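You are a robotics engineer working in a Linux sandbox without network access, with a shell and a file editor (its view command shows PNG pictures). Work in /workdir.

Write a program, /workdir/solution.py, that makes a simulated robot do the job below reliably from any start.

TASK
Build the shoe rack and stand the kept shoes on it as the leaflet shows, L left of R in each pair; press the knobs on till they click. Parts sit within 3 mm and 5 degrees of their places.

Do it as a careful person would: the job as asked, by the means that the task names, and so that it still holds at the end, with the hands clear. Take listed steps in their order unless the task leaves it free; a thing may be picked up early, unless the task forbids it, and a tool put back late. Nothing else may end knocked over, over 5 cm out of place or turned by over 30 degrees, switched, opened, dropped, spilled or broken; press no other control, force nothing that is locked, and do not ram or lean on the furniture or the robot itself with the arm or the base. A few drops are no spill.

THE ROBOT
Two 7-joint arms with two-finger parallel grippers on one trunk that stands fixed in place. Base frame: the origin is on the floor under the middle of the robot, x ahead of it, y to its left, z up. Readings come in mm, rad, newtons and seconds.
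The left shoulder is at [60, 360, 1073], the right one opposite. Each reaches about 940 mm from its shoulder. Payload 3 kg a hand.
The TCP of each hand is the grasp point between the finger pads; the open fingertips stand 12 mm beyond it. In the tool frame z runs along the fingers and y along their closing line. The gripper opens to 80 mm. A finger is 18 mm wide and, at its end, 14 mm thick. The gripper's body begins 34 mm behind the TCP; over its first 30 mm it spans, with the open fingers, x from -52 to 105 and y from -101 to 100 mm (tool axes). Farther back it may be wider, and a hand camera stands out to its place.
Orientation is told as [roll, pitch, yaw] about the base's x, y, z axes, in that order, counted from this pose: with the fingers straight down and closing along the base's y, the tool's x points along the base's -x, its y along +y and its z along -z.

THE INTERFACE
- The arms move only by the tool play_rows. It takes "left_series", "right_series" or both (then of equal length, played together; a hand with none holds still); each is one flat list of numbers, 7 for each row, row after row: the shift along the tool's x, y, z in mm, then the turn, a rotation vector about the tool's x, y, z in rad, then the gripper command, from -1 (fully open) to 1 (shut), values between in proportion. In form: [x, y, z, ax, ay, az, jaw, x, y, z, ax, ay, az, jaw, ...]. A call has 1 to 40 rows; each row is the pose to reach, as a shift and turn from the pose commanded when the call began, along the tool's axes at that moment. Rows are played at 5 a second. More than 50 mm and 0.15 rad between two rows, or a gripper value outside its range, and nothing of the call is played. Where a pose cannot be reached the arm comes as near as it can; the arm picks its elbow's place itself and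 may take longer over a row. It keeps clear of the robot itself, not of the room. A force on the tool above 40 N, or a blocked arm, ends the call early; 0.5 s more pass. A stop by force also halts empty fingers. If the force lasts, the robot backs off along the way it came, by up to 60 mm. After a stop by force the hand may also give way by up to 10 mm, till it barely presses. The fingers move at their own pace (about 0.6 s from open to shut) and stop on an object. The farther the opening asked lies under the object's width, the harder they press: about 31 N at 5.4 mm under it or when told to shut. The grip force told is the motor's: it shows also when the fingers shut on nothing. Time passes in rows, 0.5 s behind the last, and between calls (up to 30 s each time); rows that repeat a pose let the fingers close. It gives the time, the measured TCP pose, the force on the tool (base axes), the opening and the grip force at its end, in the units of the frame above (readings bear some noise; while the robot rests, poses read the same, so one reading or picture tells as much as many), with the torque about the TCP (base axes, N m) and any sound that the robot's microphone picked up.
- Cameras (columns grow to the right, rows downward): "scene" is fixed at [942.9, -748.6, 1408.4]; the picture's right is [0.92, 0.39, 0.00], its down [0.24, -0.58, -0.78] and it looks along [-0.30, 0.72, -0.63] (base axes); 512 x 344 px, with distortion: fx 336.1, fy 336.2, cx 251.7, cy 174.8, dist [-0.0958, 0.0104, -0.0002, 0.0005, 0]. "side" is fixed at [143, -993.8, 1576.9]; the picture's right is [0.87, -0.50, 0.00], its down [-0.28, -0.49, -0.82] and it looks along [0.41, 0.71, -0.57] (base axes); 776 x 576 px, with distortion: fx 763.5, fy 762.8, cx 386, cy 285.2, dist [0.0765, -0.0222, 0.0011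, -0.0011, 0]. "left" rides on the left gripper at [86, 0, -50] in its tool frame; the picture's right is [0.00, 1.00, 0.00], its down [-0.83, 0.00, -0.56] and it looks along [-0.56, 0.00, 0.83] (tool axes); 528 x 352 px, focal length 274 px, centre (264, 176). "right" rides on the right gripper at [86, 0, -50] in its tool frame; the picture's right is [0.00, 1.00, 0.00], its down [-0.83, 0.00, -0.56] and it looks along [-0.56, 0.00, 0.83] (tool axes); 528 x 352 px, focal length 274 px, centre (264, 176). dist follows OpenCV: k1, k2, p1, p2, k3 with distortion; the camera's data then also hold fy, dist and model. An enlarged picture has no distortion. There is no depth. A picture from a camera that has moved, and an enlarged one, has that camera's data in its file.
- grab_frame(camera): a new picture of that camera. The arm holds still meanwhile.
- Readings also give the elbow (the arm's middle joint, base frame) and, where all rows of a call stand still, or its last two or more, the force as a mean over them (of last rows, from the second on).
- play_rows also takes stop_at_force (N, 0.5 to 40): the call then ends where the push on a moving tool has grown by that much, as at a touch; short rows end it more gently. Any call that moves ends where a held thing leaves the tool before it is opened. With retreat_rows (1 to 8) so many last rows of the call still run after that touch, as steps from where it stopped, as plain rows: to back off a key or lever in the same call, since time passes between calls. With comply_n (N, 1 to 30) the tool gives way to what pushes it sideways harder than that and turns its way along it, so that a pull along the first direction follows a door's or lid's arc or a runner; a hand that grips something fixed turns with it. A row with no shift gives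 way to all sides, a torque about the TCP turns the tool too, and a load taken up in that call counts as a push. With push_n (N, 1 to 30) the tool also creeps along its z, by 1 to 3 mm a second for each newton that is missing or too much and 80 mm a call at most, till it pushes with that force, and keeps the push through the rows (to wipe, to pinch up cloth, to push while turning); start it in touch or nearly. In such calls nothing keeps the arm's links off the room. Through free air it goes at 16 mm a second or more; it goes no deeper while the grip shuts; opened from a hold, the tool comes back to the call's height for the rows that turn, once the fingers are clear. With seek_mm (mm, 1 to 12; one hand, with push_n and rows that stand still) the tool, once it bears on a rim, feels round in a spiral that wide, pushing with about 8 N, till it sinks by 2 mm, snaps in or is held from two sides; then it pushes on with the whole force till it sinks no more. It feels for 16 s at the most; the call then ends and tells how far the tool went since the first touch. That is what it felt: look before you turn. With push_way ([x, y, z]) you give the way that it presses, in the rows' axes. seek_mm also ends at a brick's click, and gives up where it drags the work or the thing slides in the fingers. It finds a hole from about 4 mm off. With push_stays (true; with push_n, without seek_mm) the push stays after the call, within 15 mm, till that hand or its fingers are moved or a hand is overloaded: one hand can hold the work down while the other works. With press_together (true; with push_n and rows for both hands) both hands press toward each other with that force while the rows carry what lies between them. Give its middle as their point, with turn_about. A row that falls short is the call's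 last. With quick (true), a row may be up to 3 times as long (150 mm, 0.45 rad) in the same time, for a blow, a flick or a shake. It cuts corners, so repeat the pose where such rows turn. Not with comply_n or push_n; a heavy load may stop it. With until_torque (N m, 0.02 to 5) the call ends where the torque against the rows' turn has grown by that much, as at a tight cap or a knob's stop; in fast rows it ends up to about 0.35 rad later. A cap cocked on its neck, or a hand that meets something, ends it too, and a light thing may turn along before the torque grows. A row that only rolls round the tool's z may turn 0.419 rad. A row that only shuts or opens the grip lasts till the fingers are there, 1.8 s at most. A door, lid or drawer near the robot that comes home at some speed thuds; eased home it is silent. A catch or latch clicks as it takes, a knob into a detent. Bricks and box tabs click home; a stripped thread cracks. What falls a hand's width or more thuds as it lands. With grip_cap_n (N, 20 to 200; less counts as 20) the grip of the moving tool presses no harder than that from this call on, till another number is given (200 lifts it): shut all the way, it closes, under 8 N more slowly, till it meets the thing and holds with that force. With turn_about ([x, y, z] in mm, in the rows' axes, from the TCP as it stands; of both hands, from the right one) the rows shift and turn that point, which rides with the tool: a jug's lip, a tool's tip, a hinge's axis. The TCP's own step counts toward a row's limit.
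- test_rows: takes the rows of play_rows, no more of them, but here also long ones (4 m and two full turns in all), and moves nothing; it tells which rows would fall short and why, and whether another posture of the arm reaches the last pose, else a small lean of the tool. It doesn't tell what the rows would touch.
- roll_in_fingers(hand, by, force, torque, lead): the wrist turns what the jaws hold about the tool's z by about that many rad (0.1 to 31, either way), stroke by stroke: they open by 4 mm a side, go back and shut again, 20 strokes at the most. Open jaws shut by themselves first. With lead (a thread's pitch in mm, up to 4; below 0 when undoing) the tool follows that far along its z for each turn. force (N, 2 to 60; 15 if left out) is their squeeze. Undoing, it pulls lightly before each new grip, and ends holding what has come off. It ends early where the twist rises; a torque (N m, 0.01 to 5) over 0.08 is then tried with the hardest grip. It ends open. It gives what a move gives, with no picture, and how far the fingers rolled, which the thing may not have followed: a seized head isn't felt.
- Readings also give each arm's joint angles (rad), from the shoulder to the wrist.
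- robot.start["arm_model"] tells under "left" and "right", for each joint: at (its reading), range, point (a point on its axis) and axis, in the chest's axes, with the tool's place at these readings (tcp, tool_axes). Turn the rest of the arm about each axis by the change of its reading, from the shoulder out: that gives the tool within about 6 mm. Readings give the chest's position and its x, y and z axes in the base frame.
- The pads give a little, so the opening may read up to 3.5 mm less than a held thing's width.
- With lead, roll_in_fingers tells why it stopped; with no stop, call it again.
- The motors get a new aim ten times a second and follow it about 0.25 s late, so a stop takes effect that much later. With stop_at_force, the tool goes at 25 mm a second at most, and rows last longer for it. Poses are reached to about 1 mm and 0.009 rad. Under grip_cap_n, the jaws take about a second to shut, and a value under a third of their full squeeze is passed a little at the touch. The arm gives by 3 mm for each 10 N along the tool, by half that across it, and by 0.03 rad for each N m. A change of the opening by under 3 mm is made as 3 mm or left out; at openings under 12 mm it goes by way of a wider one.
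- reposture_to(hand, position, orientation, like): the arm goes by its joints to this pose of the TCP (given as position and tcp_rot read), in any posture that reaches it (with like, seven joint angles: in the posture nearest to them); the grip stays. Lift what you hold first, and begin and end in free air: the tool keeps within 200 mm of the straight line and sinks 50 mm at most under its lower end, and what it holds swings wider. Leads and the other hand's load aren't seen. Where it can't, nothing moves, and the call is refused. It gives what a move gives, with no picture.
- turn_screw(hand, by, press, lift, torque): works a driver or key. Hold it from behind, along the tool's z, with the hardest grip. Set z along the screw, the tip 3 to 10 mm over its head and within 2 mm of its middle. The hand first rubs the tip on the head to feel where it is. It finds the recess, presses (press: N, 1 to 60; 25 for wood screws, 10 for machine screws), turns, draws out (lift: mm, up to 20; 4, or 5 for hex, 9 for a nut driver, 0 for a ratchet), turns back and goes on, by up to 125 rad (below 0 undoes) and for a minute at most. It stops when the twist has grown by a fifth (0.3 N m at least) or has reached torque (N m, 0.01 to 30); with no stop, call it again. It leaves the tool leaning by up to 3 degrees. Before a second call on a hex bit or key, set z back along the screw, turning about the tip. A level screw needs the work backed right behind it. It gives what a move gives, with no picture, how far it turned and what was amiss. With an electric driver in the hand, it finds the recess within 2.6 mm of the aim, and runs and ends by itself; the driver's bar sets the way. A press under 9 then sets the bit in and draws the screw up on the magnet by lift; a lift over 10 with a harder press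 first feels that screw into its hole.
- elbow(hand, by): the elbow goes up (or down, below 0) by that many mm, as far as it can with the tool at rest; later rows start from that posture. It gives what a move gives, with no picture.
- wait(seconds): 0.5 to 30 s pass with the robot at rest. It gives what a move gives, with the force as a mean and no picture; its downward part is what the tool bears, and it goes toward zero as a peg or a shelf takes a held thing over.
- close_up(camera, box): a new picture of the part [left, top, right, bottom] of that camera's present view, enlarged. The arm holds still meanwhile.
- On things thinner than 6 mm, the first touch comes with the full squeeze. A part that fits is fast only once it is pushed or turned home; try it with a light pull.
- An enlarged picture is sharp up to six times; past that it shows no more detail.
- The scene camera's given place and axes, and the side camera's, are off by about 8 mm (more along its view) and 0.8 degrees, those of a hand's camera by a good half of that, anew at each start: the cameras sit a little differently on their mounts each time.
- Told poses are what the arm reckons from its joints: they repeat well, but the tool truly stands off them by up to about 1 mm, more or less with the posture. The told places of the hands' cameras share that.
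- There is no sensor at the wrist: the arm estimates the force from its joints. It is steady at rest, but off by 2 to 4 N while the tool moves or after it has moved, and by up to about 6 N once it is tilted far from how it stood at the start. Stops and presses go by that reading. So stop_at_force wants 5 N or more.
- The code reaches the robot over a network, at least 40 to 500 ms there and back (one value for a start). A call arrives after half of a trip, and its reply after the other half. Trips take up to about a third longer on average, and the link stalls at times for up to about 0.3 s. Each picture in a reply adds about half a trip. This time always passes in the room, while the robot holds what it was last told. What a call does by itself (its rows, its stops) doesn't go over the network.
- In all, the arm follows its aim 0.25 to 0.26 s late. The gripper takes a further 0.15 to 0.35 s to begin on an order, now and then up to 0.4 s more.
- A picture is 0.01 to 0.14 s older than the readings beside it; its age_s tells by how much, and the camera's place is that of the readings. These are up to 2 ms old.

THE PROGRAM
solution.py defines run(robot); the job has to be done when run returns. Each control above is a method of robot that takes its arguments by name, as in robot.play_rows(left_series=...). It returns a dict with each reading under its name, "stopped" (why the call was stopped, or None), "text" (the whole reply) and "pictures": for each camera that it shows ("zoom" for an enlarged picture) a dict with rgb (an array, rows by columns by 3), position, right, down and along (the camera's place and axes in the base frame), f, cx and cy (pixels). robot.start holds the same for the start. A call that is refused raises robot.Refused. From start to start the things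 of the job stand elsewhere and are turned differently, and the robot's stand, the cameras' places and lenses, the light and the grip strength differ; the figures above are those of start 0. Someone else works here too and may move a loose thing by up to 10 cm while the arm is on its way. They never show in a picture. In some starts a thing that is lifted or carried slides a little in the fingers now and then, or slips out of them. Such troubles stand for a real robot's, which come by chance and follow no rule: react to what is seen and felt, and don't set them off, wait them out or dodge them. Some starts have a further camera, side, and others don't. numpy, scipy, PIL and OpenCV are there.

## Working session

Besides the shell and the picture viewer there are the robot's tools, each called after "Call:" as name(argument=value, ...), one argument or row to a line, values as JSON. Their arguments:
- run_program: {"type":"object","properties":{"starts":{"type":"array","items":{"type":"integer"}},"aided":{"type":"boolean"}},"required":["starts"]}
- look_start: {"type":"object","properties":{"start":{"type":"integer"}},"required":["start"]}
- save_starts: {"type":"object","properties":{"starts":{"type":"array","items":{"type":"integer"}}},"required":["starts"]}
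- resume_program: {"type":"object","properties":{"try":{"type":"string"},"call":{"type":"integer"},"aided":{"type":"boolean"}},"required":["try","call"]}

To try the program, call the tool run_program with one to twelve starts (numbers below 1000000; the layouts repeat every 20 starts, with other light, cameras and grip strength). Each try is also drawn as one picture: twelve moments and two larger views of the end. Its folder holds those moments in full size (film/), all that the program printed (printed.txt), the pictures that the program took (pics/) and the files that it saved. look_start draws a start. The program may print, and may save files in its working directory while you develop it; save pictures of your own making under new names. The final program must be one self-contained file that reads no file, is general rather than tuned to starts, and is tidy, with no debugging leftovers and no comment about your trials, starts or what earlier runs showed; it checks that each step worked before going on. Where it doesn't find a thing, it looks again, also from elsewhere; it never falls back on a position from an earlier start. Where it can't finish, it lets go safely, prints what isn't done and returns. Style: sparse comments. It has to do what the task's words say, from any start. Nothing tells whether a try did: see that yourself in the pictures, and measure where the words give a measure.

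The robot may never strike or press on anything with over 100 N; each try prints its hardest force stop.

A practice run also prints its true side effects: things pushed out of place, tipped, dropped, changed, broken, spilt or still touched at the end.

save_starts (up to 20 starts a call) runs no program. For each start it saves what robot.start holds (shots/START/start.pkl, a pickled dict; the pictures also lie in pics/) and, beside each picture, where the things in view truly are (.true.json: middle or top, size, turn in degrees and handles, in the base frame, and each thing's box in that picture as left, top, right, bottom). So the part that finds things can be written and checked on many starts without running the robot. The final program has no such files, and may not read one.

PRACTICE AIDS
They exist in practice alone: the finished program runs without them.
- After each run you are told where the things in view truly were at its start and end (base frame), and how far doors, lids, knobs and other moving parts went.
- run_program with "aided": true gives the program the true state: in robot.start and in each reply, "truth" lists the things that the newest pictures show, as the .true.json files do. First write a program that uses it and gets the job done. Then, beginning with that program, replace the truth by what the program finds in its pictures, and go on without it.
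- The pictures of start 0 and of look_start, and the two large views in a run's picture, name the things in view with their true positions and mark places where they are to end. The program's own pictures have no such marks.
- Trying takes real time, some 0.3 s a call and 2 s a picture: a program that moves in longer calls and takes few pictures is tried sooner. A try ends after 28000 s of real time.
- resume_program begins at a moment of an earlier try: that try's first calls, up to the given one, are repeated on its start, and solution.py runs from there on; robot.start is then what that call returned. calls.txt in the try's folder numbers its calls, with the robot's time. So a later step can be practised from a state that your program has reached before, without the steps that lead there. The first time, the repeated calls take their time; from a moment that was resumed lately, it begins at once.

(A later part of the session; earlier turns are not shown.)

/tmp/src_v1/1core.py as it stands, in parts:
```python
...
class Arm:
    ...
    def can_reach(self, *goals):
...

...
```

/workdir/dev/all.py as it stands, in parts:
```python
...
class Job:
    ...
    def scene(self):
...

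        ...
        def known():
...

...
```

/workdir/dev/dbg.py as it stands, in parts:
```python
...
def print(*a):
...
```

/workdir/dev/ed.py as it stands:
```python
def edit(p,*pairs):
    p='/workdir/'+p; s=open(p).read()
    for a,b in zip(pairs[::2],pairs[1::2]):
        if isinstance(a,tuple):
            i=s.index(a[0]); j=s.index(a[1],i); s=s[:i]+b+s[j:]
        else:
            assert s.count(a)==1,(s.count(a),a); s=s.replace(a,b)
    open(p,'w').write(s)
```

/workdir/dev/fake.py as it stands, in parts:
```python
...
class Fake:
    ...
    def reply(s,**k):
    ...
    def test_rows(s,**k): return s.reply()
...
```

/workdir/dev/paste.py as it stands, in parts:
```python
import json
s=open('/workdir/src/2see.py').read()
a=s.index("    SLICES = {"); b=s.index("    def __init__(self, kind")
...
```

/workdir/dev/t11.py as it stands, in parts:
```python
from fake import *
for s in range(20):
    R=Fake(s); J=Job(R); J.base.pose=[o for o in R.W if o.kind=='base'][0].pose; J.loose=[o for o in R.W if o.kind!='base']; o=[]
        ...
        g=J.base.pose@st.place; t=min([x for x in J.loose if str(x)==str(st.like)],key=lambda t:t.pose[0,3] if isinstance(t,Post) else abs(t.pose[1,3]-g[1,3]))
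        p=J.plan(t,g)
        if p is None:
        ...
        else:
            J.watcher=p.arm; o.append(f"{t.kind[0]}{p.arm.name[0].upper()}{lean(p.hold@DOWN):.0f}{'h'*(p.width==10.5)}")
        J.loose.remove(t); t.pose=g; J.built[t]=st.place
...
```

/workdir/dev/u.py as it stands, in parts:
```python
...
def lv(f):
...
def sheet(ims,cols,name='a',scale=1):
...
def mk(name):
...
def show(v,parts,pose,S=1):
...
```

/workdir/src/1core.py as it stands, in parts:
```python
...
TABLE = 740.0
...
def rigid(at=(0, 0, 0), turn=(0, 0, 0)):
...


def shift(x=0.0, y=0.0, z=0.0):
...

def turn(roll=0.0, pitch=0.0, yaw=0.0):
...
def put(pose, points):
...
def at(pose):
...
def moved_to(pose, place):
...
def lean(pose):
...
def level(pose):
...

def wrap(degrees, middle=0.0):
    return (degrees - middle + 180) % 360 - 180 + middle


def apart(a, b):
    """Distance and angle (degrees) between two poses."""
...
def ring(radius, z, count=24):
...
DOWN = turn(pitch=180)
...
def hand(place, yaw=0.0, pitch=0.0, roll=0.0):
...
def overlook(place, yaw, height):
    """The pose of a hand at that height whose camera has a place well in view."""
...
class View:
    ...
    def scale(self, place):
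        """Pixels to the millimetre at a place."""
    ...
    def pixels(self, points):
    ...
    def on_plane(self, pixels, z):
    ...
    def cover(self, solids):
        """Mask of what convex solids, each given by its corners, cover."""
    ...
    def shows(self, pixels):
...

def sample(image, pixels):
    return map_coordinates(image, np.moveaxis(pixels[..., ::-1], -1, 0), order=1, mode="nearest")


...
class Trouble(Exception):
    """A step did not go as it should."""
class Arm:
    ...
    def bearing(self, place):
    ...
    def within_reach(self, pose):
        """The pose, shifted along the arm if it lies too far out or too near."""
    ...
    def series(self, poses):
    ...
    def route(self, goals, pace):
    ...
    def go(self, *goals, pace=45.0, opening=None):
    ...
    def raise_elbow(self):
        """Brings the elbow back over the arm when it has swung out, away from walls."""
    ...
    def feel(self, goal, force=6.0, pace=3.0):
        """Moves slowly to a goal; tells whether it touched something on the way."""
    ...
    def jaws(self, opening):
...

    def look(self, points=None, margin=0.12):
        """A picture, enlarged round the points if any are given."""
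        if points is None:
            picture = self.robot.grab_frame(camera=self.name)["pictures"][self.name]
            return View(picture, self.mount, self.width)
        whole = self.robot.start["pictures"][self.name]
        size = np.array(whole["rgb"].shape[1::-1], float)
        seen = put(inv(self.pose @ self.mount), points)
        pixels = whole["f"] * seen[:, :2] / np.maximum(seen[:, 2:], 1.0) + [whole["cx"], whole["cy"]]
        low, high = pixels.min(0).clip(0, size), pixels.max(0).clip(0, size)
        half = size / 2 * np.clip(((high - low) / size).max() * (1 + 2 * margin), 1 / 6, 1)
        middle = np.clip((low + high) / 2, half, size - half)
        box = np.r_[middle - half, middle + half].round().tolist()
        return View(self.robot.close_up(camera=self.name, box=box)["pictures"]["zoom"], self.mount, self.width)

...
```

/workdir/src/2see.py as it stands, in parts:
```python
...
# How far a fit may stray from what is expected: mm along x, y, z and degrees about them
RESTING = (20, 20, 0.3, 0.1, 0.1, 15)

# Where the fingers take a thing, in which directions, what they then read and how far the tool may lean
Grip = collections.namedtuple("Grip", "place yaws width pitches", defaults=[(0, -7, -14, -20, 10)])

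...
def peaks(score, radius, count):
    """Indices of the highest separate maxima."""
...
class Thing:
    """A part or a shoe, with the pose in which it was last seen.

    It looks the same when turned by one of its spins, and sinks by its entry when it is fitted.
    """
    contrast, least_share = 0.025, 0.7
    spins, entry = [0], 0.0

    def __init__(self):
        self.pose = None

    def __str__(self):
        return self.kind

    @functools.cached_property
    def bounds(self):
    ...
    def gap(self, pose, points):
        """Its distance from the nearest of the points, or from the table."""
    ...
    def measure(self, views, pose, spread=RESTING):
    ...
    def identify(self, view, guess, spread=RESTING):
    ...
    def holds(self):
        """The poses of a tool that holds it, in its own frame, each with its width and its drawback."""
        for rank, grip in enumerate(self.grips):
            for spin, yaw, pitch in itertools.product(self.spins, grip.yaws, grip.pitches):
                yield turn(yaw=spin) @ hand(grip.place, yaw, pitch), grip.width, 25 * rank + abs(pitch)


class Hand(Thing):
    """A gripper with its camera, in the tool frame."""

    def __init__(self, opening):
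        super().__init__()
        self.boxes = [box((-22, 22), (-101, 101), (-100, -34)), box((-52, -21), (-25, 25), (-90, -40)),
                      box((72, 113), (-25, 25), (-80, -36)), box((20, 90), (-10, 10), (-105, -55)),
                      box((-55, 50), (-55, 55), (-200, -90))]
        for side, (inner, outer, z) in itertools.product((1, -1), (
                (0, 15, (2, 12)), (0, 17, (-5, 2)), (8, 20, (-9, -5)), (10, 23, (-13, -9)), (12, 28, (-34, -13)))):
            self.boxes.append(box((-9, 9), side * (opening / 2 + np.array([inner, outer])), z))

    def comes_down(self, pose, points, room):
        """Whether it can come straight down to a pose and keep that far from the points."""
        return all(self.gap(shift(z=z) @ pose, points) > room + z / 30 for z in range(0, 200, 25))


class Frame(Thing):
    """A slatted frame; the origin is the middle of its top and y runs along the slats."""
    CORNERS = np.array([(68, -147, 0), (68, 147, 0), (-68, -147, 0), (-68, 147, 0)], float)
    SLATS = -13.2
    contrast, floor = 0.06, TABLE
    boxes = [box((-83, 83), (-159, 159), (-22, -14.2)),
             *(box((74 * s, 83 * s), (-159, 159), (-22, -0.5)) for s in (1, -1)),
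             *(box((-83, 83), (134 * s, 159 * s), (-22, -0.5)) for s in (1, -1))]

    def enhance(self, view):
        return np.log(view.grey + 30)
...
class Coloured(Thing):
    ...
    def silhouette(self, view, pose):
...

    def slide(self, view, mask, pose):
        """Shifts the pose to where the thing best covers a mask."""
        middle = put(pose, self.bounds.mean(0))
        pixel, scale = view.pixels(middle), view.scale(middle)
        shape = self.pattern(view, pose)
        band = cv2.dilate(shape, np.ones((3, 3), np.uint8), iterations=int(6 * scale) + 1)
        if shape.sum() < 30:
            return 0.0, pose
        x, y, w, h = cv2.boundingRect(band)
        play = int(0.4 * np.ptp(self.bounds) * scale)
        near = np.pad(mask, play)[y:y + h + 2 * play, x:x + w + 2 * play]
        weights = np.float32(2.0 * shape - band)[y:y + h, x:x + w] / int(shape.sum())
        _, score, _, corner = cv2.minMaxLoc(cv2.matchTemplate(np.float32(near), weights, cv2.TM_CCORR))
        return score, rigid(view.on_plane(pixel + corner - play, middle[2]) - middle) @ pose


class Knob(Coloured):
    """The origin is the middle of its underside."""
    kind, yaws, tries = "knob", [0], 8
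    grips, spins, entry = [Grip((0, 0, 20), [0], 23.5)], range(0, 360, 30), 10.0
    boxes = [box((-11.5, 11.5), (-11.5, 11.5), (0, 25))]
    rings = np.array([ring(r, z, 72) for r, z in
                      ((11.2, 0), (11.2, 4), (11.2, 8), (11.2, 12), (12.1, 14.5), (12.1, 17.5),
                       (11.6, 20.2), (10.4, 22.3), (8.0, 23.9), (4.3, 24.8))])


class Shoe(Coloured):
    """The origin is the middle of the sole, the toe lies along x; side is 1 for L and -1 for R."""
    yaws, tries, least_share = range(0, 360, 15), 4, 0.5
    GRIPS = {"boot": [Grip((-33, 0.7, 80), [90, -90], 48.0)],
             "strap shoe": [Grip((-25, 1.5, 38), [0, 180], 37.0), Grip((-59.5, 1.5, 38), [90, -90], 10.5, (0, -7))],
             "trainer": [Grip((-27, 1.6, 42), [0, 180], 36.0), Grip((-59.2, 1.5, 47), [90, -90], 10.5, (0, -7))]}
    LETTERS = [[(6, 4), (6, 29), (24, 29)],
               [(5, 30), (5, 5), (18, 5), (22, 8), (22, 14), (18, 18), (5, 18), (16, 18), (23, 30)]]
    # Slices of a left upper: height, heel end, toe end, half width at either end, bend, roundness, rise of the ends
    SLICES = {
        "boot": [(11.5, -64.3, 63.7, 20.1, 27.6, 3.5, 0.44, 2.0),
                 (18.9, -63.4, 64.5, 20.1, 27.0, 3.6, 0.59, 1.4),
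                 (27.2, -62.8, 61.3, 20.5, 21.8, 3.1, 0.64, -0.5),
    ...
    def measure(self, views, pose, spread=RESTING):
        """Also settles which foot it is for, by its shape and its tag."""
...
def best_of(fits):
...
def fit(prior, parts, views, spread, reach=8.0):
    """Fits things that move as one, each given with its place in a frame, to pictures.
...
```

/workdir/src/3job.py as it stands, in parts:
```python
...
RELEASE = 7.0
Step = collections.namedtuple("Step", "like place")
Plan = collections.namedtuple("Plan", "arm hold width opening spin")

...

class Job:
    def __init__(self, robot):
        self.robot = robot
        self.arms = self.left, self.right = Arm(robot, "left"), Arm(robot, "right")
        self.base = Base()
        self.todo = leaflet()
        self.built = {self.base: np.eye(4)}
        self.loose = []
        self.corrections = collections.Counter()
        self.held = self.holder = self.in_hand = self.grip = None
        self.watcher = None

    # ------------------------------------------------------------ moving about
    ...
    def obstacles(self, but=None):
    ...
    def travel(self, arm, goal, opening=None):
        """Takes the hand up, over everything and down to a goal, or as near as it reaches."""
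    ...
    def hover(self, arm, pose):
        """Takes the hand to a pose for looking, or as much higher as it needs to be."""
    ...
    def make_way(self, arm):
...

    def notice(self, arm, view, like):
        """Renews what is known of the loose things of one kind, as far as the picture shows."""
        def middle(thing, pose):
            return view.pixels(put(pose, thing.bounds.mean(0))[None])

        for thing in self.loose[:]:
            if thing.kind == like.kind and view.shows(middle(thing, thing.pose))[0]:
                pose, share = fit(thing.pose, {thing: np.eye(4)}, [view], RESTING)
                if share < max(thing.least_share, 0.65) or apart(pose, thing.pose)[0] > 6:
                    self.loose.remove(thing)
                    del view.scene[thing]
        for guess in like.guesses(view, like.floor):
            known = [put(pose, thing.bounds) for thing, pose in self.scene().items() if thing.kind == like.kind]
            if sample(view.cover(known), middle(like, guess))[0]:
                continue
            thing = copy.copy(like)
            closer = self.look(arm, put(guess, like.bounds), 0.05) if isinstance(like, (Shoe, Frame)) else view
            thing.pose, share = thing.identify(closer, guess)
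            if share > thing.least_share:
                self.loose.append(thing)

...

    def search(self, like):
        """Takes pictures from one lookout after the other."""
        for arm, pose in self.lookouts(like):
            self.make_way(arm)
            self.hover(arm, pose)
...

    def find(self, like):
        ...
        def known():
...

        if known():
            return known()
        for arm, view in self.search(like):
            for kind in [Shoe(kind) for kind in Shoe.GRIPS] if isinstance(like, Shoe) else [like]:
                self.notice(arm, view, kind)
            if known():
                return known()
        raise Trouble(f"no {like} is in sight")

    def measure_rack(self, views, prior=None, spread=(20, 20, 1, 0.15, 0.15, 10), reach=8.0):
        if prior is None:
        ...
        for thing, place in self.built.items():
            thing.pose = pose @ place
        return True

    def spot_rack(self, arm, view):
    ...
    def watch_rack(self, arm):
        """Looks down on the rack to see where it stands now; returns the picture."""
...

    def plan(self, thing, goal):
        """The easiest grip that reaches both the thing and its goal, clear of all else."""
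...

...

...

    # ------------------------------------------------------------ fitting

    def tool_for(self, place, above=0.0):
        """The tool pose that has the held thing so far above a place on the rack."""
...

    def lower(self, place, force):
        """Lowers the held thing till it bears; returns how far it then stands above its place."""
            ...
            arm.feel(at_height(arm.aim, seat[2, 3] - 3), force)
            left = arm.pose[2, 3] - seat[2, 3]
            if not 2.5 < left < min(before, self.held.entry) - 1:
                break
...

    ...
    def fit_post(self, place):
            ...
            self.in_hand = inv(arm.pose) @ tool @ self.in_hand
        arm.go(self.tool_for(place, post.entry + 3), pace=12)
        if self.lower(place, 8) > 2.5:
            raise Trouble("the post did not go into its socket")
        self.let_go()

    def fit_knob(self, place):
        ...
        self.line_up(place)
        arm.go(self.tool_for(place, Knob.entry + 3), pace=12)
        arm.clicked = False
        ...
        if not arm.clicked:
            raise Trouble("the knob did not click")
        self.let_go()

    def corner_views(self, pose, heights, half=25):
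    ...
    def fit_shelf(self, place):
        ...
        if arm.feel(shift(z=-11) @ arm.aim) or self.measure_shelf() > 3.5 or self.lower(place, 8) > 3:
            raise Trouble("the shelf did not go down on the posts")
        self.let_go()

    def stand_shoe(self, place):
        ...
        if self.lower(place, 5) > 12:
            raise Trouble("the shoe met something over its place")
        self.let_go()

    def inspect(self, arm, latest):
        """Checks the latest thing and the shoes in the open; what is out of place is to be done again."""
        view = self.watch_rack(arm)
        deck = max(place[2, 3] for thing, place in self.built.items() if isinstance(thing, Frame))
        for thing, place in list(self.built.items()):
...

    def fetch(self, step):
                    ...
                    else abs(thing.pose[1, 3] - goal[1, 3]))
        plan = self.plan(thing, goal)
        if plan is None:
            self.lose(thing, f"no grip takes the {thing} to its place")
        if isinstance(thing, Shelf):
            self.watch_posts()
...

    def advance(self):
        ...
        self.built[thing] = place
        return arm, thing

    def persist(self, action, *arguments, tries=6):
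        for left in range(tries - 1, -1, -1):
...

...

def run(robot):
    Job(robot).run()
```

```bash
cd /workdir/dev; python - <<'EOF'
from ed import edit
edit('src/1core.py','''def sample(image, pixels):''','''def crossing(views, places):
    """The point that each view sees in the direction of its place."""
    eyes = np.array([at(view.camera) for view in views])
    rays = (places - eyes) / norm(places - eyes, axis=1, keepdims=True)
    square = np.eye(3) - rays[:, :, None] * rays[:, None]
    return np.linalg.lstsq(np.vstack(square), (square @ eyes[..., None]).ravel(), rcond=None)[0]


def sample(image, pixels):''')
edit('src/2see.py',
'RESTING = (20, 20, 0.3, 0.1, 0.1, 15)\n','RESTING = (20, 20, 0.3, 0.1, 0.1, 15)\nTUMBLED = (20, 20, 20, 20, 20, 20)\n',
'''    def slide(self, view, mask, pose):''','''    def stray_mask(self, view):
        """Where its colour shows, apart from the things of its kind that are known."""
        mask = self.mask(view)
        for other, pose in view.scene.items():
            if other.kind == self.kind and other is not self:
                mask *= 1 - cv2.dilate(other.silhouette(view, pose), np.ones((7, 7), np.uint8))
        return mask

    def spots(self, view):
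        """Pixels at which one may be lying."""
        size = np.ptp(self.bounds, axis=0)[1] * view.scale(view.on_plane(view.centre, TABLE))
        density = cv2.GaussianBlur(self.stray_mask(view), (0, 0), size / 3)
        return [(j, i) for i, j in peaks(density, int(2 * size), 2) if density[i, j] > 0.25]

    def tumbled(self, views, place):
        """Its pose, however it lies near a place, from pictures of several sides."""
        masks, middle = [self.stray_mask(view) for view in views], self.bounds.mean(0)

        def match(pose):
            scores, slid = zip(*(self.slide(view, mask, pose) for view, mask in zip(views, masks)))
            centre = crossing(views, np.array([put(pose, middle) for pose in slid]))
            return rigid(centre - put(pose, middle)) @ pose, sum(scores)

        for _ in range(2):
            place = put(best_of(match(rigid(place) @ turn(yaw=yaw) @ rigid(-middle)) for yaw in self.yaws)[0], middle)
        guesses = [match(rigid(place) @ turn(*tilt, yaw) @ rigid(-middle))
                   for tilt in self.tilts for yaw in range(0, 360, 15)]
        guesses.sort(key=lambda guess: -guess[1])
        fits = [self.measure(views, match(pose)[0], TUMBLED) for pose, score in guesses[:10] if score > 0.5]
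        return self.measure(views, best_of(fits)[0], TUMBLED) if fits else (None, 0.0)

    def slide(self, view, mask, pose):''',
'''    yaws, tries, least_share = range(0, 360, 15), 4, 0.5
''','''    yaws, tries, least_share = range(0, 360, 15), 4, 0.5
    tilts = [(0, 0), (0, 28), (0, -28), (40, 0), (-40, 0), (90, 0), (-90, 0)]
''',
'''    kind, yaws, tries = "knob", [0], 8
''','''    kind, yaws, tries, tilts = "knob", [0], 8, [(0, 0), (90, 0)]
''',
'''    """A gripper with its camera, in the tool frame."""
''','''    """A gripper with its camera, in the tool frame."""
    kind = "hand"
''')
EOF
cat > t12.py <<'EOF'
from u import *
import time
ims=[]
for s in(5,17,8):
    run=f'020_start{s}'; L=[l.split('DROP')[1].strip() for l in open(f'../runs/{run}/log.txt') if 'DROP' in l and 'Trouble' not in l]
    F=sorted(glob.glob(f'../runs/{run}/v*_.png'))
    for k in range(len(F)//3):
        name=' '.join(L[2*k].split()[:-2]); tilt=float(L[2*k+1].split()[-2]); V=[lv(f) for f in F[3*k+1:3*k+3]]; S=mk(name)
        T=[t for t in V[0].truth if t['name'].endswith(S.kind)]; t=min(T,key=lambda t:norm(V[0].pixels(np.array(t['centre'],float))-V[0].size/2))
        t0=time.time(); P,sh=S.tumbled(V,np.array(t['centre'])+[10,-12,15])
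        if P is None: print(name,tilt,'none'); continue
        print(s,name,'->',S,f'{sh:.2f} tilt {lean(P):.0f}/{t["tilt"]}',put(P,S.bounds.mean(0))-t['centre'],round(time.time()-t0))
        ims.append(show(V[1],{S:np.eye(4)},P))
sheet(ims,4,scale=.7)
EOF
OMP_NUM_THREADS=1 python t12.py
```

```text
5 trainer L -> trainer R 0.43 tilt 81/94 [-4.77 -1.86 -3.48] 8
5 boot L -> boot L 0.85 tilt 38/37 [ 0.76 -1.57 -0.04] 9
5 boot R -> boot R 0.81 tilt 30/30 [-1.33  0.8   1.49] 9
5 strap shoe R -> strap shoe R 0.77 tilt 1/0 [0.38 0.31 0.03] 7
17 boot L -> boot L 0.66 tilt 57/50 [ 0.9  -2.43  3.59] 7
17 trainer L -> trainer R 0.40 tilt 73/94 [-1.31 -7.46  7.17] 4
17 boot R -> boot R 0.90 tilt 6/5 [ 1.19 -0.09  2.25] 6
8 boot L -> boot L 0.85 tilt 40/40 [ 0.63 -2.07 -0.14] 8
8 trainer L -> trainer R 0.58 tilt 0/0 [ 0.18  0.16 -1.95] 6
8 strap shoe L -> strap shoe L 0.81 tilt 0/0 [ 0.23 -0.05 -1.36] 4
8 boot R -> boot R 0.81 tilt 29/29 [-0.17  0.38  1.  ] 7
```

View /workdir/v/a.png

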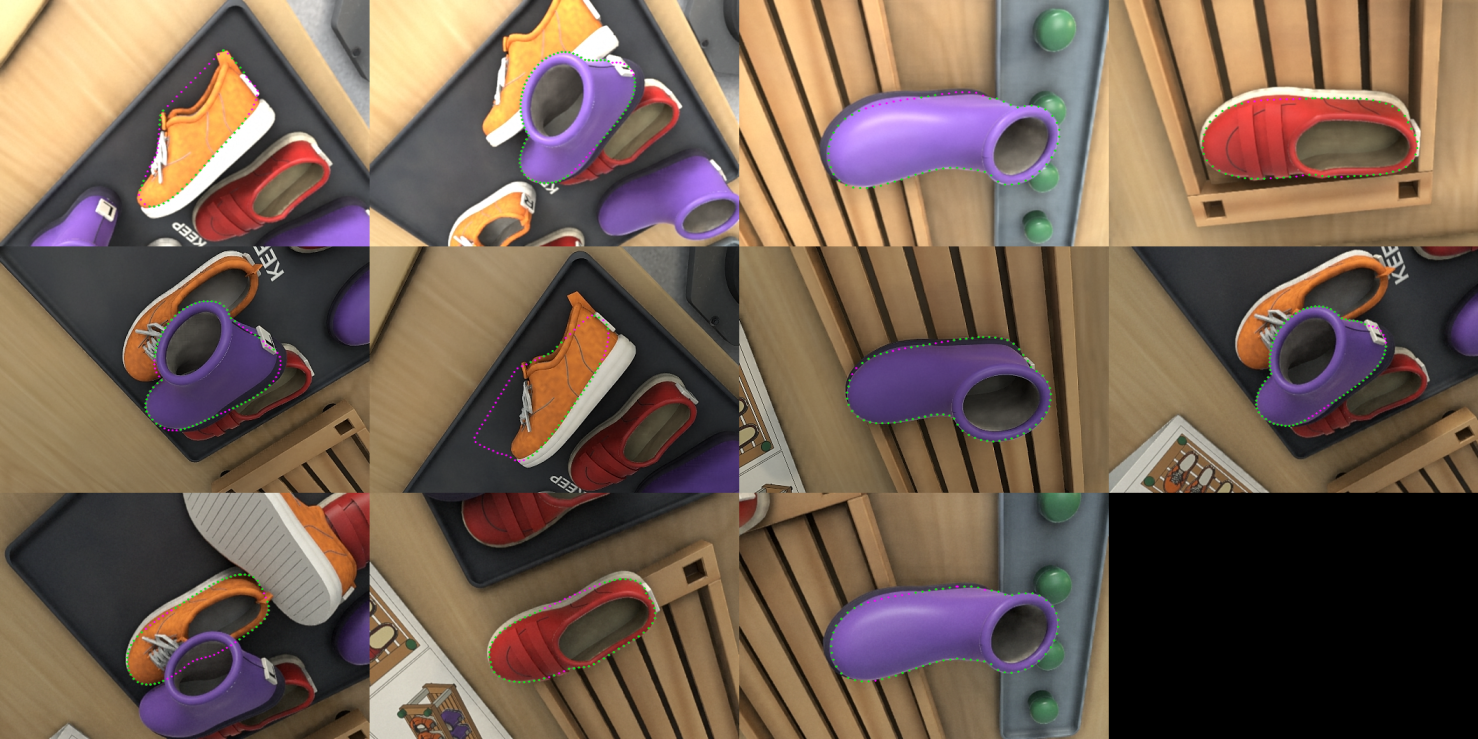

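```bash
cd /workdir/dev; python - <<'EOF'
from ed import edit
edit('src/1core.py',
'''def wrap(degrees''','''def settled(pose):
    return level(pose) if lean(pose) < 3 else pose


def wrap(degrees''',
'''    def look(self, points=None''','''    def can_reach(self, goal):
        poses = self.route([goal], 400.0)
        poses = poses[::-1][::len(poses) // 40 + 1][::-1]
        return "would fall short" not in self.robot.test_rows(**self.series(poses))["text"]

    def look(self, points=None''')
edit('src/2see.py',
'defaults=[(0, -7, -14, -20, 10)])','defaults=[(0, -7, -14, -20, -27, 10, 25)])',
('        """The poses of a tool that holds it','''

class Hand'''),'''        """The poses of a tool that holds it, in its own frame, each with its width and its rank."""
        for rank, grip in enumerate(self.grips):
            for spin, yaw, pitch in itertools.product(self.spins, grip.yaws, grip.pitches):
                yield turn(yaw=spin) @ hand(grip.place, yaw, pitch), grip.width, rank
''',
'''    It looks the same when turned by one of its spins, and sinks by its entry when it is fitted.
''','''    It looks the same when turned by one of its spins, sinks by its entry when it is fitted,
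    and comes in line with fingers that close on it at one of its slants.
''',
'    spins, entry = [0], 0.0\n','    spins, entry, slants = [0], 0.0, [0]\n',
('    def comes_down','''

class Frame'''),'''    def comes_down(self, pose, points, room, way=(0, 0, 1)):
        """Whether it can come straight down to a pose and keep that far from the points."""
        return all(self.gap(rigid(np.multiply(way, z)) @ pose, points) > room + z / 50 for z in range(0, 200, 25))
''',
'''(90, 0), (-90, 0)]
''','''(90, 0), (-90, 0)]
    slants = [0, 7, -7, 14, -14]
''',
('    GRIPS = {"boot"','    LETTERS'),'''    PINCH = [90, -90], 10.5, (0, -8, 8, -18, 18)
    GRIPS = {"boot": [Grip((-33, 0.7, 80), [90, -90], 48.0, (0, -7, -14, 14, -28, 28, -42, 42, -55, 55))],
             "strap shoe": [Grip((-25, 1.5, 38), [0, 180], 37.0), Grip((-59.5, 1.5, 38), *PINCH)],
             "trainer": [Grip((-27, 1.6, 42), [0, 180], 36.0), Grip((-59.2, 1.5, 47), *PINCH)]}
''')
edit('src/3job.py',
'"arm hold width opening spin")','"arm hold slant width opening spin")',
'''        self.corrections = collections.Counter()
        self.held = self.holder = self.in_hand = self.grip = None
''','''        self.strayed = {}
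        self.vacant = []
        self.corrections = collections.Counter()
        self.held = self.holder = self.in_hand = self.grip = None
        self.misses = 0
''',
('    def notice(self','    def search('),'''    def forget_moved(self, view, like):
        for thing in self.loose[:]:
            if thing.kind == like.kind and view.shows(view.pixels(put(thing.pose, thing.bounds))).mean() > 0.7:
                pose, share = fit(thing.pose, {thing: np.eye(4)}, [view], RESTING)
                if share < max(thing.least_share, 0.6) or apart(pose, thing.pose)[0] > 6:
                    self.loose.remove(thing)
                    del view.scene[thing]

    def notice(self, arm, view, like):
        """Notes the things of one kind that stand upright on the table in a picture."""
        for guess in like.guesses(view, like.floor):
            known = [put(pose, thing.bounds) for thing, pose in self.scene().items() if thing.kind == like.kind]
            if sample(view.cover(known), view.pixels(put(guess, [like.bounds.mean(0)])))[0]:
                continue
            thing = copy.copy(like)
            closer = self.look(arm, put(guess, like.bounds), 0.05) if isinstance(like, (Shoe, Frame)) else view
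            pose, share = thing.identify(closer, guess)
            if share > max(thing.least_share, 0.65):
                thing.pose = view.scene[thing] = level(pose)
                self.loose.append(thing)

    def track(self, arm, view, like):
        """Looks from two sides at each patch of a thing's colour, to find it however it lies."""
        for pixel in like.spots(view):
            deck = max((thing for thing in self.built if isinstance(thing, Frame)), key=lambda thing: thing.pose[2, 3])
            place = view.on_plane(pixel, deck.pose[2, 3] + 15)
            if (abs(put(inv(deck.pose), place)[:2]) > (90, 165)).any():
                place = view.on_plane(pixel, TABLE + 30)
            if not (300 < place[0] < 950 and -650 < place[1] < 500):
                continue
            views, thing = [], copy.copy(like)
            for yaw in (-90 * arm.side, 0):
                self.hover(arm, overlook(place, arm.bearing(place) + yaw, min(place[2] + 220, 1090)))
                views.append(self.look(arm, place + ring(np.ptp(like.bounds) / 2 + 25, 0), 0))
            pose, share = thing.tumbled(views, place)
            if share > thing.least_share:
                thing.pose = settled(pose)
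                self.loose.append(thing)
                return

    def lookouts(self, like):
        """Where to look for a kind of thing: where it was lost, beside the base, then all over the table."""
        if like.kind in self.strayed:
            arm, (x, y, _) = self.strayed[like.kind]
            yield arm, hand((x - 90, y, 1100), 0, 10)
        if self.base.pose is not None:
            x, y, _ = at(self.base.pose)
            yield {Shoe: (self.right, hand((x - 150, y - 310, 1080), 0, 10)),
                   Post: (self.left, hand((x - 110, y + 90, 1080), 30, 5)),
                   Shelf: (self.left, hand((x - 140, y + 370, 1100), 0, 10)),
                   Knob: (self.left, hand((x - 200, y + 30, 1040), 0, 10)),
                   Base: (self.left, hand((x - 120, y + 30, 1100), 0, 10))}[type(like)]
        for y, x in itertools.product((170, 400, -80, -400), (520, 400, 680)):
            yield self.left if y > 0 else self.right, hand((x, y, 1100), 0, 10)

''',
('''            for kind in [Shoe(kind) for kind''','''            if known():
                return known()
        raise'''),'''            for kind in [Shoe(kind) for kind in Shoe.GRIPS] if isinstance(like, Shoe) else [like]:
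                self.forget_moved(view, kind)
                if missing(kind) and not (isinstance(kind, Shoe) and kind.kind in self.strayed):
                    self.notice(arm, view, kind)
                if missing(kind) and isinstance(kind, Coloured):
                    self.track(arm, view, kind)
''',
'''        if known():
            return known()
        for arm''','''        def missing(kind):
            count = collections.Counter(step.like.kind for step in self.todo)
            return sum(thing.kind == kind.kind for thing in self.loose) < count[kind.kind]

        if known():
            return known()
        for arm''',
('    def plan(self','    # ------------------------------------------------------------ fitting'),'''    def plan(self, thing, start, goal):
        """The easiest grip that reaches a thing at both its start and its goal, clear of all else."""
        def strain(arm, pose):
            stretch = arm.stretch(shift(z=25) @ pose if pose[2, 3] > 860 else pose)
            twist, tilt = abs(arm.twist(pose)), lean(pose @ DOWN)
            if stretch > 706 or twist > 150 or tilt > 57:
                return np.inf
            return max(stretch - 670, 0) / 2 + stretch / 40 + max(twist - 60, 0) / 8 + twist / 50 + tilt / 2

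        options = []
        arms = [self.left] if isinstance(thing, Shelf) else self.arms
        for arm, (hold, width, rank), slant in itertools.product(arms, thing.holds(), thing.slants):
            cost = strain(arm, start @ hold @ turn(slant)) + 25 * rank + 3 * abs(slant) + 6 * (arm is not self.watcher)
            for spin in [turn(yaw=yaw) for yaw in thing.spins if cost < np.inf]:
                whole = cost + strain(arm, goal @ spin @ hold)
                options += [(whole - play, Plan(arm, hold, turn(slant), width, width + play, spin))
                            for play in (16, 9) if whole < np.inf]
        points = self.obstacles(but=thing)
        for _, plan in sorted(options, key=lambda option: option[0]):
            ends = start @ plan.hold @ plan.slant, goal @ plan.spin @ plan.hold
            if (Hand(plan.opening).comes_down(ends[0], points, 2, way_out(start))
                    and Hand(plan.width + RELEASE).comes_down(ends[1], points, 0)
                    and all(lean(end @ DOWN) < 22 or plan.arm.can_reach(end) for end in ends)):
                return plan
        return None

    def regrip(self, thing, goal):
        """Stands a shoe on a free place of the mat, from which it can be taken to its goal."""
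        points = self.obstacles(but=thing)
        for spot in self.vacant if isinstance(thing, Shoe) else []:
            free = thing.gap(shift(z=10) @ spot, points) > 5 and self.plan(thing, spot, goal)
            plan = free and self.plan(thing, thing.pose, spot)
            if plan:
                self.make_way(plan.arm)
                self.take(thing, plan)
                self.set_down(spot)
                return self.plan(thing, thing.pose, goal)
        return None

    # ------------------------------------------------------------ taking and letting go

    def lose(self, arm, thing, place):
        self.loose = [other for other in self.loose if other is not thing]
        self.strayed[thing.kind] = arm, place

    def take(self, thing, plan):
        arm, name, views = plan.arm, str(thing), []

        def fail(why):
            self.lose(arm, thing, at(thing.pose))
            raise Trouble(why)

        grasp, way = thing.pose @ plan.hold @ plan.slant, way_out(thing.pose)
        clear = ((put(thing.pose, thing.bounds) - at(grasp)) @ way).max() + 20
        for back, up in ((70, 80), (0, 10)):
            over = grasp if lean(grasp @ DOWN) < 29 else shift(z=30) @ level(grasp @ DOWN) @ DOWN
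            self.hover(arm, rigid([0, 0, clear + up] - back * level(grasp @ DOWN)[:3, 0]) @ over)
            views.append(self.look(arm, put(thing.pose, thing.bounds), 0.1))
            pose, share = thing.measure(views, thing.pose, RESTING if lean(thing.pose) < 1 else (2, 2, 2, 1, 1, 1))
            if min(share, fit(pose, {thing: np.eye(4)}, views[-1:], RESTING, 3.0)[1]) < thing.least_share:
                fail(f"the {name} is not where it was")
            thing.pose = moved_to(thing.pose, at(pose)) if isinstance(thing, Knob) else settled(pose)
            if str(thing) != name:
                raise Trouble(f"this is the {thing}, not the {name}")
            grasp = thing.pose @ plan.hold @ plan.slant
        arm.jaws(plan.opening)
        self.travel(arm, rigid(clear * way) @ grasp)
        if arm.feel(grasp, 8, 5) and apart(arm.pose, grasp)[0] > 3:
            fail(f"the fingers met something over the {name}")
        arm.jaws(0)
        if abs(arm.width - plan.width) > 2 + 0.15 * plan.width:
            arm.jaws(max(plan.opening, arm.width + RELEASE))
            fail(f"the fingers missed the {name}")
        self.held, self.holder, self.grip, self.misses = thing, arm, plan, 0
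        self.in_hand = plan.slant @ inv(arm.pose) @ thing.pose
        self.in_hand[1, 3] = inv(plan.hold)[1, 3]
        if isinstance(thing, Shoe) and thing.kind not in self.strayed and thing.pose[2, 3] < TABLE + 10:
            self.vacant.append(thing.pose)
        arm.go(shift(z=30) @ arm.aim, pace=8)

    def let_go(self):
        arm = self.holder
        self.held.pose = level(arm.pose @ self.in_hand)
        self.held = self.holder = None
        arm.jaws(arm.width + RELEASE + 1)
        arm.go(arm.within_reach(shift(z=55) @ arm.aim), pace=15)

    def set_down(self, pose):
        seat = level(pose) @ inv(self.in_hand)
        self.travel(self.holder, shift(z=25) @ seat)
        self.holder.feel(shift(z=-40) @ seat, 6)
        self.let_go()

    def recover(self):
        """Frees the hands after a trouble; a thing that will not go in is put back, to be gripped anew."""
        if self.holder:
            self.holder.jaws(0)
            self.misses += 1
            if self.holder.width < 0.4 * self.grip.width:
                self.lose(self.holder, self.held, at(self.holder.pose @ self.in_hand))
                self.held = self.holder = None
        for arm in self.arms:
            if arm.aim[2, 3] < 1000:
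                arm.play(arm.route([arm.within_reach(shift(z=50) @ arm.aim)], 10))
            arm.raise_elbow()
        if self.held and self.misses >= 3 and not isinstance(self.held, Post):
            self.set_down(self.held.pose)

''',
'''        arm.go(self.tool_for(place, post.entry + 3), pace=12)
''','''        arm.go(self.aside() @ self.tool_for(place, post.entry + 3), pace=12)
''',
'arm.go(self.tool_for(place, Knob.entry + 3), pace=12)','arm.go(self.aside() @ self.tool_for(place, Knob.entry + 3), pace=12)',
'''    def lower(self, place, force):''','''    def aside(self):
        """A small shift, another one after each miss."""
        return rigid(0.9 * (self.misses > 1) * ring(1, 0, 7)[3 * self.misses % 7])

    def lower(self, place, force):''',
'''                    thing.pose = pose
                    self.loose.append(thing)
''','''                    thing.pose = level(pose)
                    self.loose.append(thing)
                else:
                    self.lose(arm, thing, at(goal))
''',
'''        plan = self.plan(thing, goal)
        if plan is None:
            self.lose(thing, f"no grip takes the {thing} to its place")
''','''        plan = self.plan(thing, thing.pose, goal) or self.regrip(thing, goal)
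        if plan is None:
            self.loose.remove(thing)
            raise Trouble(f"no grip takes the {thing} to its place")
''',
('    def persist(','''

def run(robot)'''),'''    def attempt(self, action, *arguments):
        try:
            action(*arguments)
        except (Trouble, self.robot.Refused) as trouble:
            print(f"Trouble: {trouble}")
            return False
        return True

    def persist(self, action, tries=8):
        for _ in range(tries):
            if self.attempt(action):
                return True
            self.attempt(self.recover)
        return False

    def run(self):
        going = self.persist(self.prepare)
        while going and self.todo:
            going = self.persist(self.advance) and self.persist(self.inspect)
        if self.held:
            self.attempt(self.set_down, self.held.pose)
        for arm in self.arms:
            self.attempt(self.park, arm)
        if not going:
            print("Not done:", ", ".join(str(step.like) for step in self.todo) or "the last check")
''',
'''        return arm, thing
''','''        self.latest = arm, thing
''',
'''        self.watcher = None
''','''        self.watcher = self.latest = None
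''',
'    def inspect(self, arm, latest):','    def inspect(self):',
'''        view = self.watch_rack(arm)
''','''        arm, latest = self.latest
        view = self.watch_rack(arm)
''',
'''class Job:''','''def way_out(pose):
    """The direction in which fingers come clear of a thing."""
    return pose[:3, 2] if lean(pose) < 60 else np.array([0, 0, 1.0])


class Job:''',
# a fitted thing counts as built before the hand leaves it
'''            raise Trouble("the post did not go into its socket")
        self.let_go()
''','''            raise Trouble("the post did not go into its socket")
''',
'''            raise Trouble("the knob did not click")
        self.let_go()
''','''            raise Trouble("the knob did not click")
''',
'''go down on the posts")
        self.let_go()
''','''go down on the posts")
''',
'''over its place")
        self.let_go()
''','''over its place")
''',
'''        self.latest = arm, thing
''','''        self.latest = arm, thing
        self.attempt(self.let_go)
''',
'''            left = arm.pose[2, 3] - seat[2, 3]
''','''            if "left the tool" in (arm.reply["stopped"] or ""):
                raise Trouble(f"the {self.held} slipped from the fingers")
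            left = arm.pose[2, 3] - seat[2, 3]
''')
edit('dev/t11.py','J.plan(t,g)','J.plan(t,t.pose,g)',"{'h'*(p.width==10.5)}","{'h'*(p.width==10.5)}{'S'*int(lean(p.slant)/6)}",'range(20)','(0,2,19)')
EOF
export OMP_NUM_THREADS=1; python t11.py;  (python fake.py 0 19 2>&1 | uniq | tail -8) & python fake.py 2 16 2>&1 | uniq | tail -8; wait
```

```text
0 bR7 bR0 pR20 pL20 pL20 pL20 sL0 kR20 kL20 kR0 kL0 sR25 sR8h tR7 tR0
2 bR0 bR0 pR14 pL7 pL14 pL0 sL0 kR7 kL7 kR0 kL0 sR20 
   NONE strap shoe R [  47. -240.  -30.] l820/567 r613/616 l849/590 r719/630 tR0 tR0
19 bR0 bR0 pR7 pL7 pL27 pL0 sL0 kR7 kL7 kR0 kL0 sR7 sR8h tR0 tR0
    stopped = self.play(poses + poses[-1:] * 2)
  File "/workdir/dev/all.py", line 397, in play
    self.reply = self.robot.play_rows(**self.series(poses[:count]), **options)
                 ~~~~~~~~~~~~~~~~~~~~^^^^^^^^^^^^^^^^^^^^^^^^^^^^^^^^^^^^^^^^^
  File "/workdir/dev/fake.py", line 41, in play_rows
    d=rigid(r[:3],r[3:6]); a=apart(last,d); assert a[0]<=50 and a[1]<8.59,a; last=d; s.P[n]=p0@d; s.t+=.2
                                                   ^^^^^^^^^^^^^^^^^^^^^^
AssertionError: (np.float64(74.3727871394457), np.float64(112.56165078852068))
  !! hand hits strap shoe L let_go
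  !! hand hits strap shoe R let_go
  !! hand hits trainer L let_go
  !! hand hits trainer R let_go
  !! hand hits knob let_go
Trouble: no grip takes the strap shoe R to its place
layout 2 errors 1 1 1 1 1 1 2 2 1 1 2 2 2 2 2 357 calls 110 pics 46 s
layout 16 errors 1 0 1 1 1 1 1 2 1 2 2 2 2 2 2 335 calls 106 pics 50 s
```

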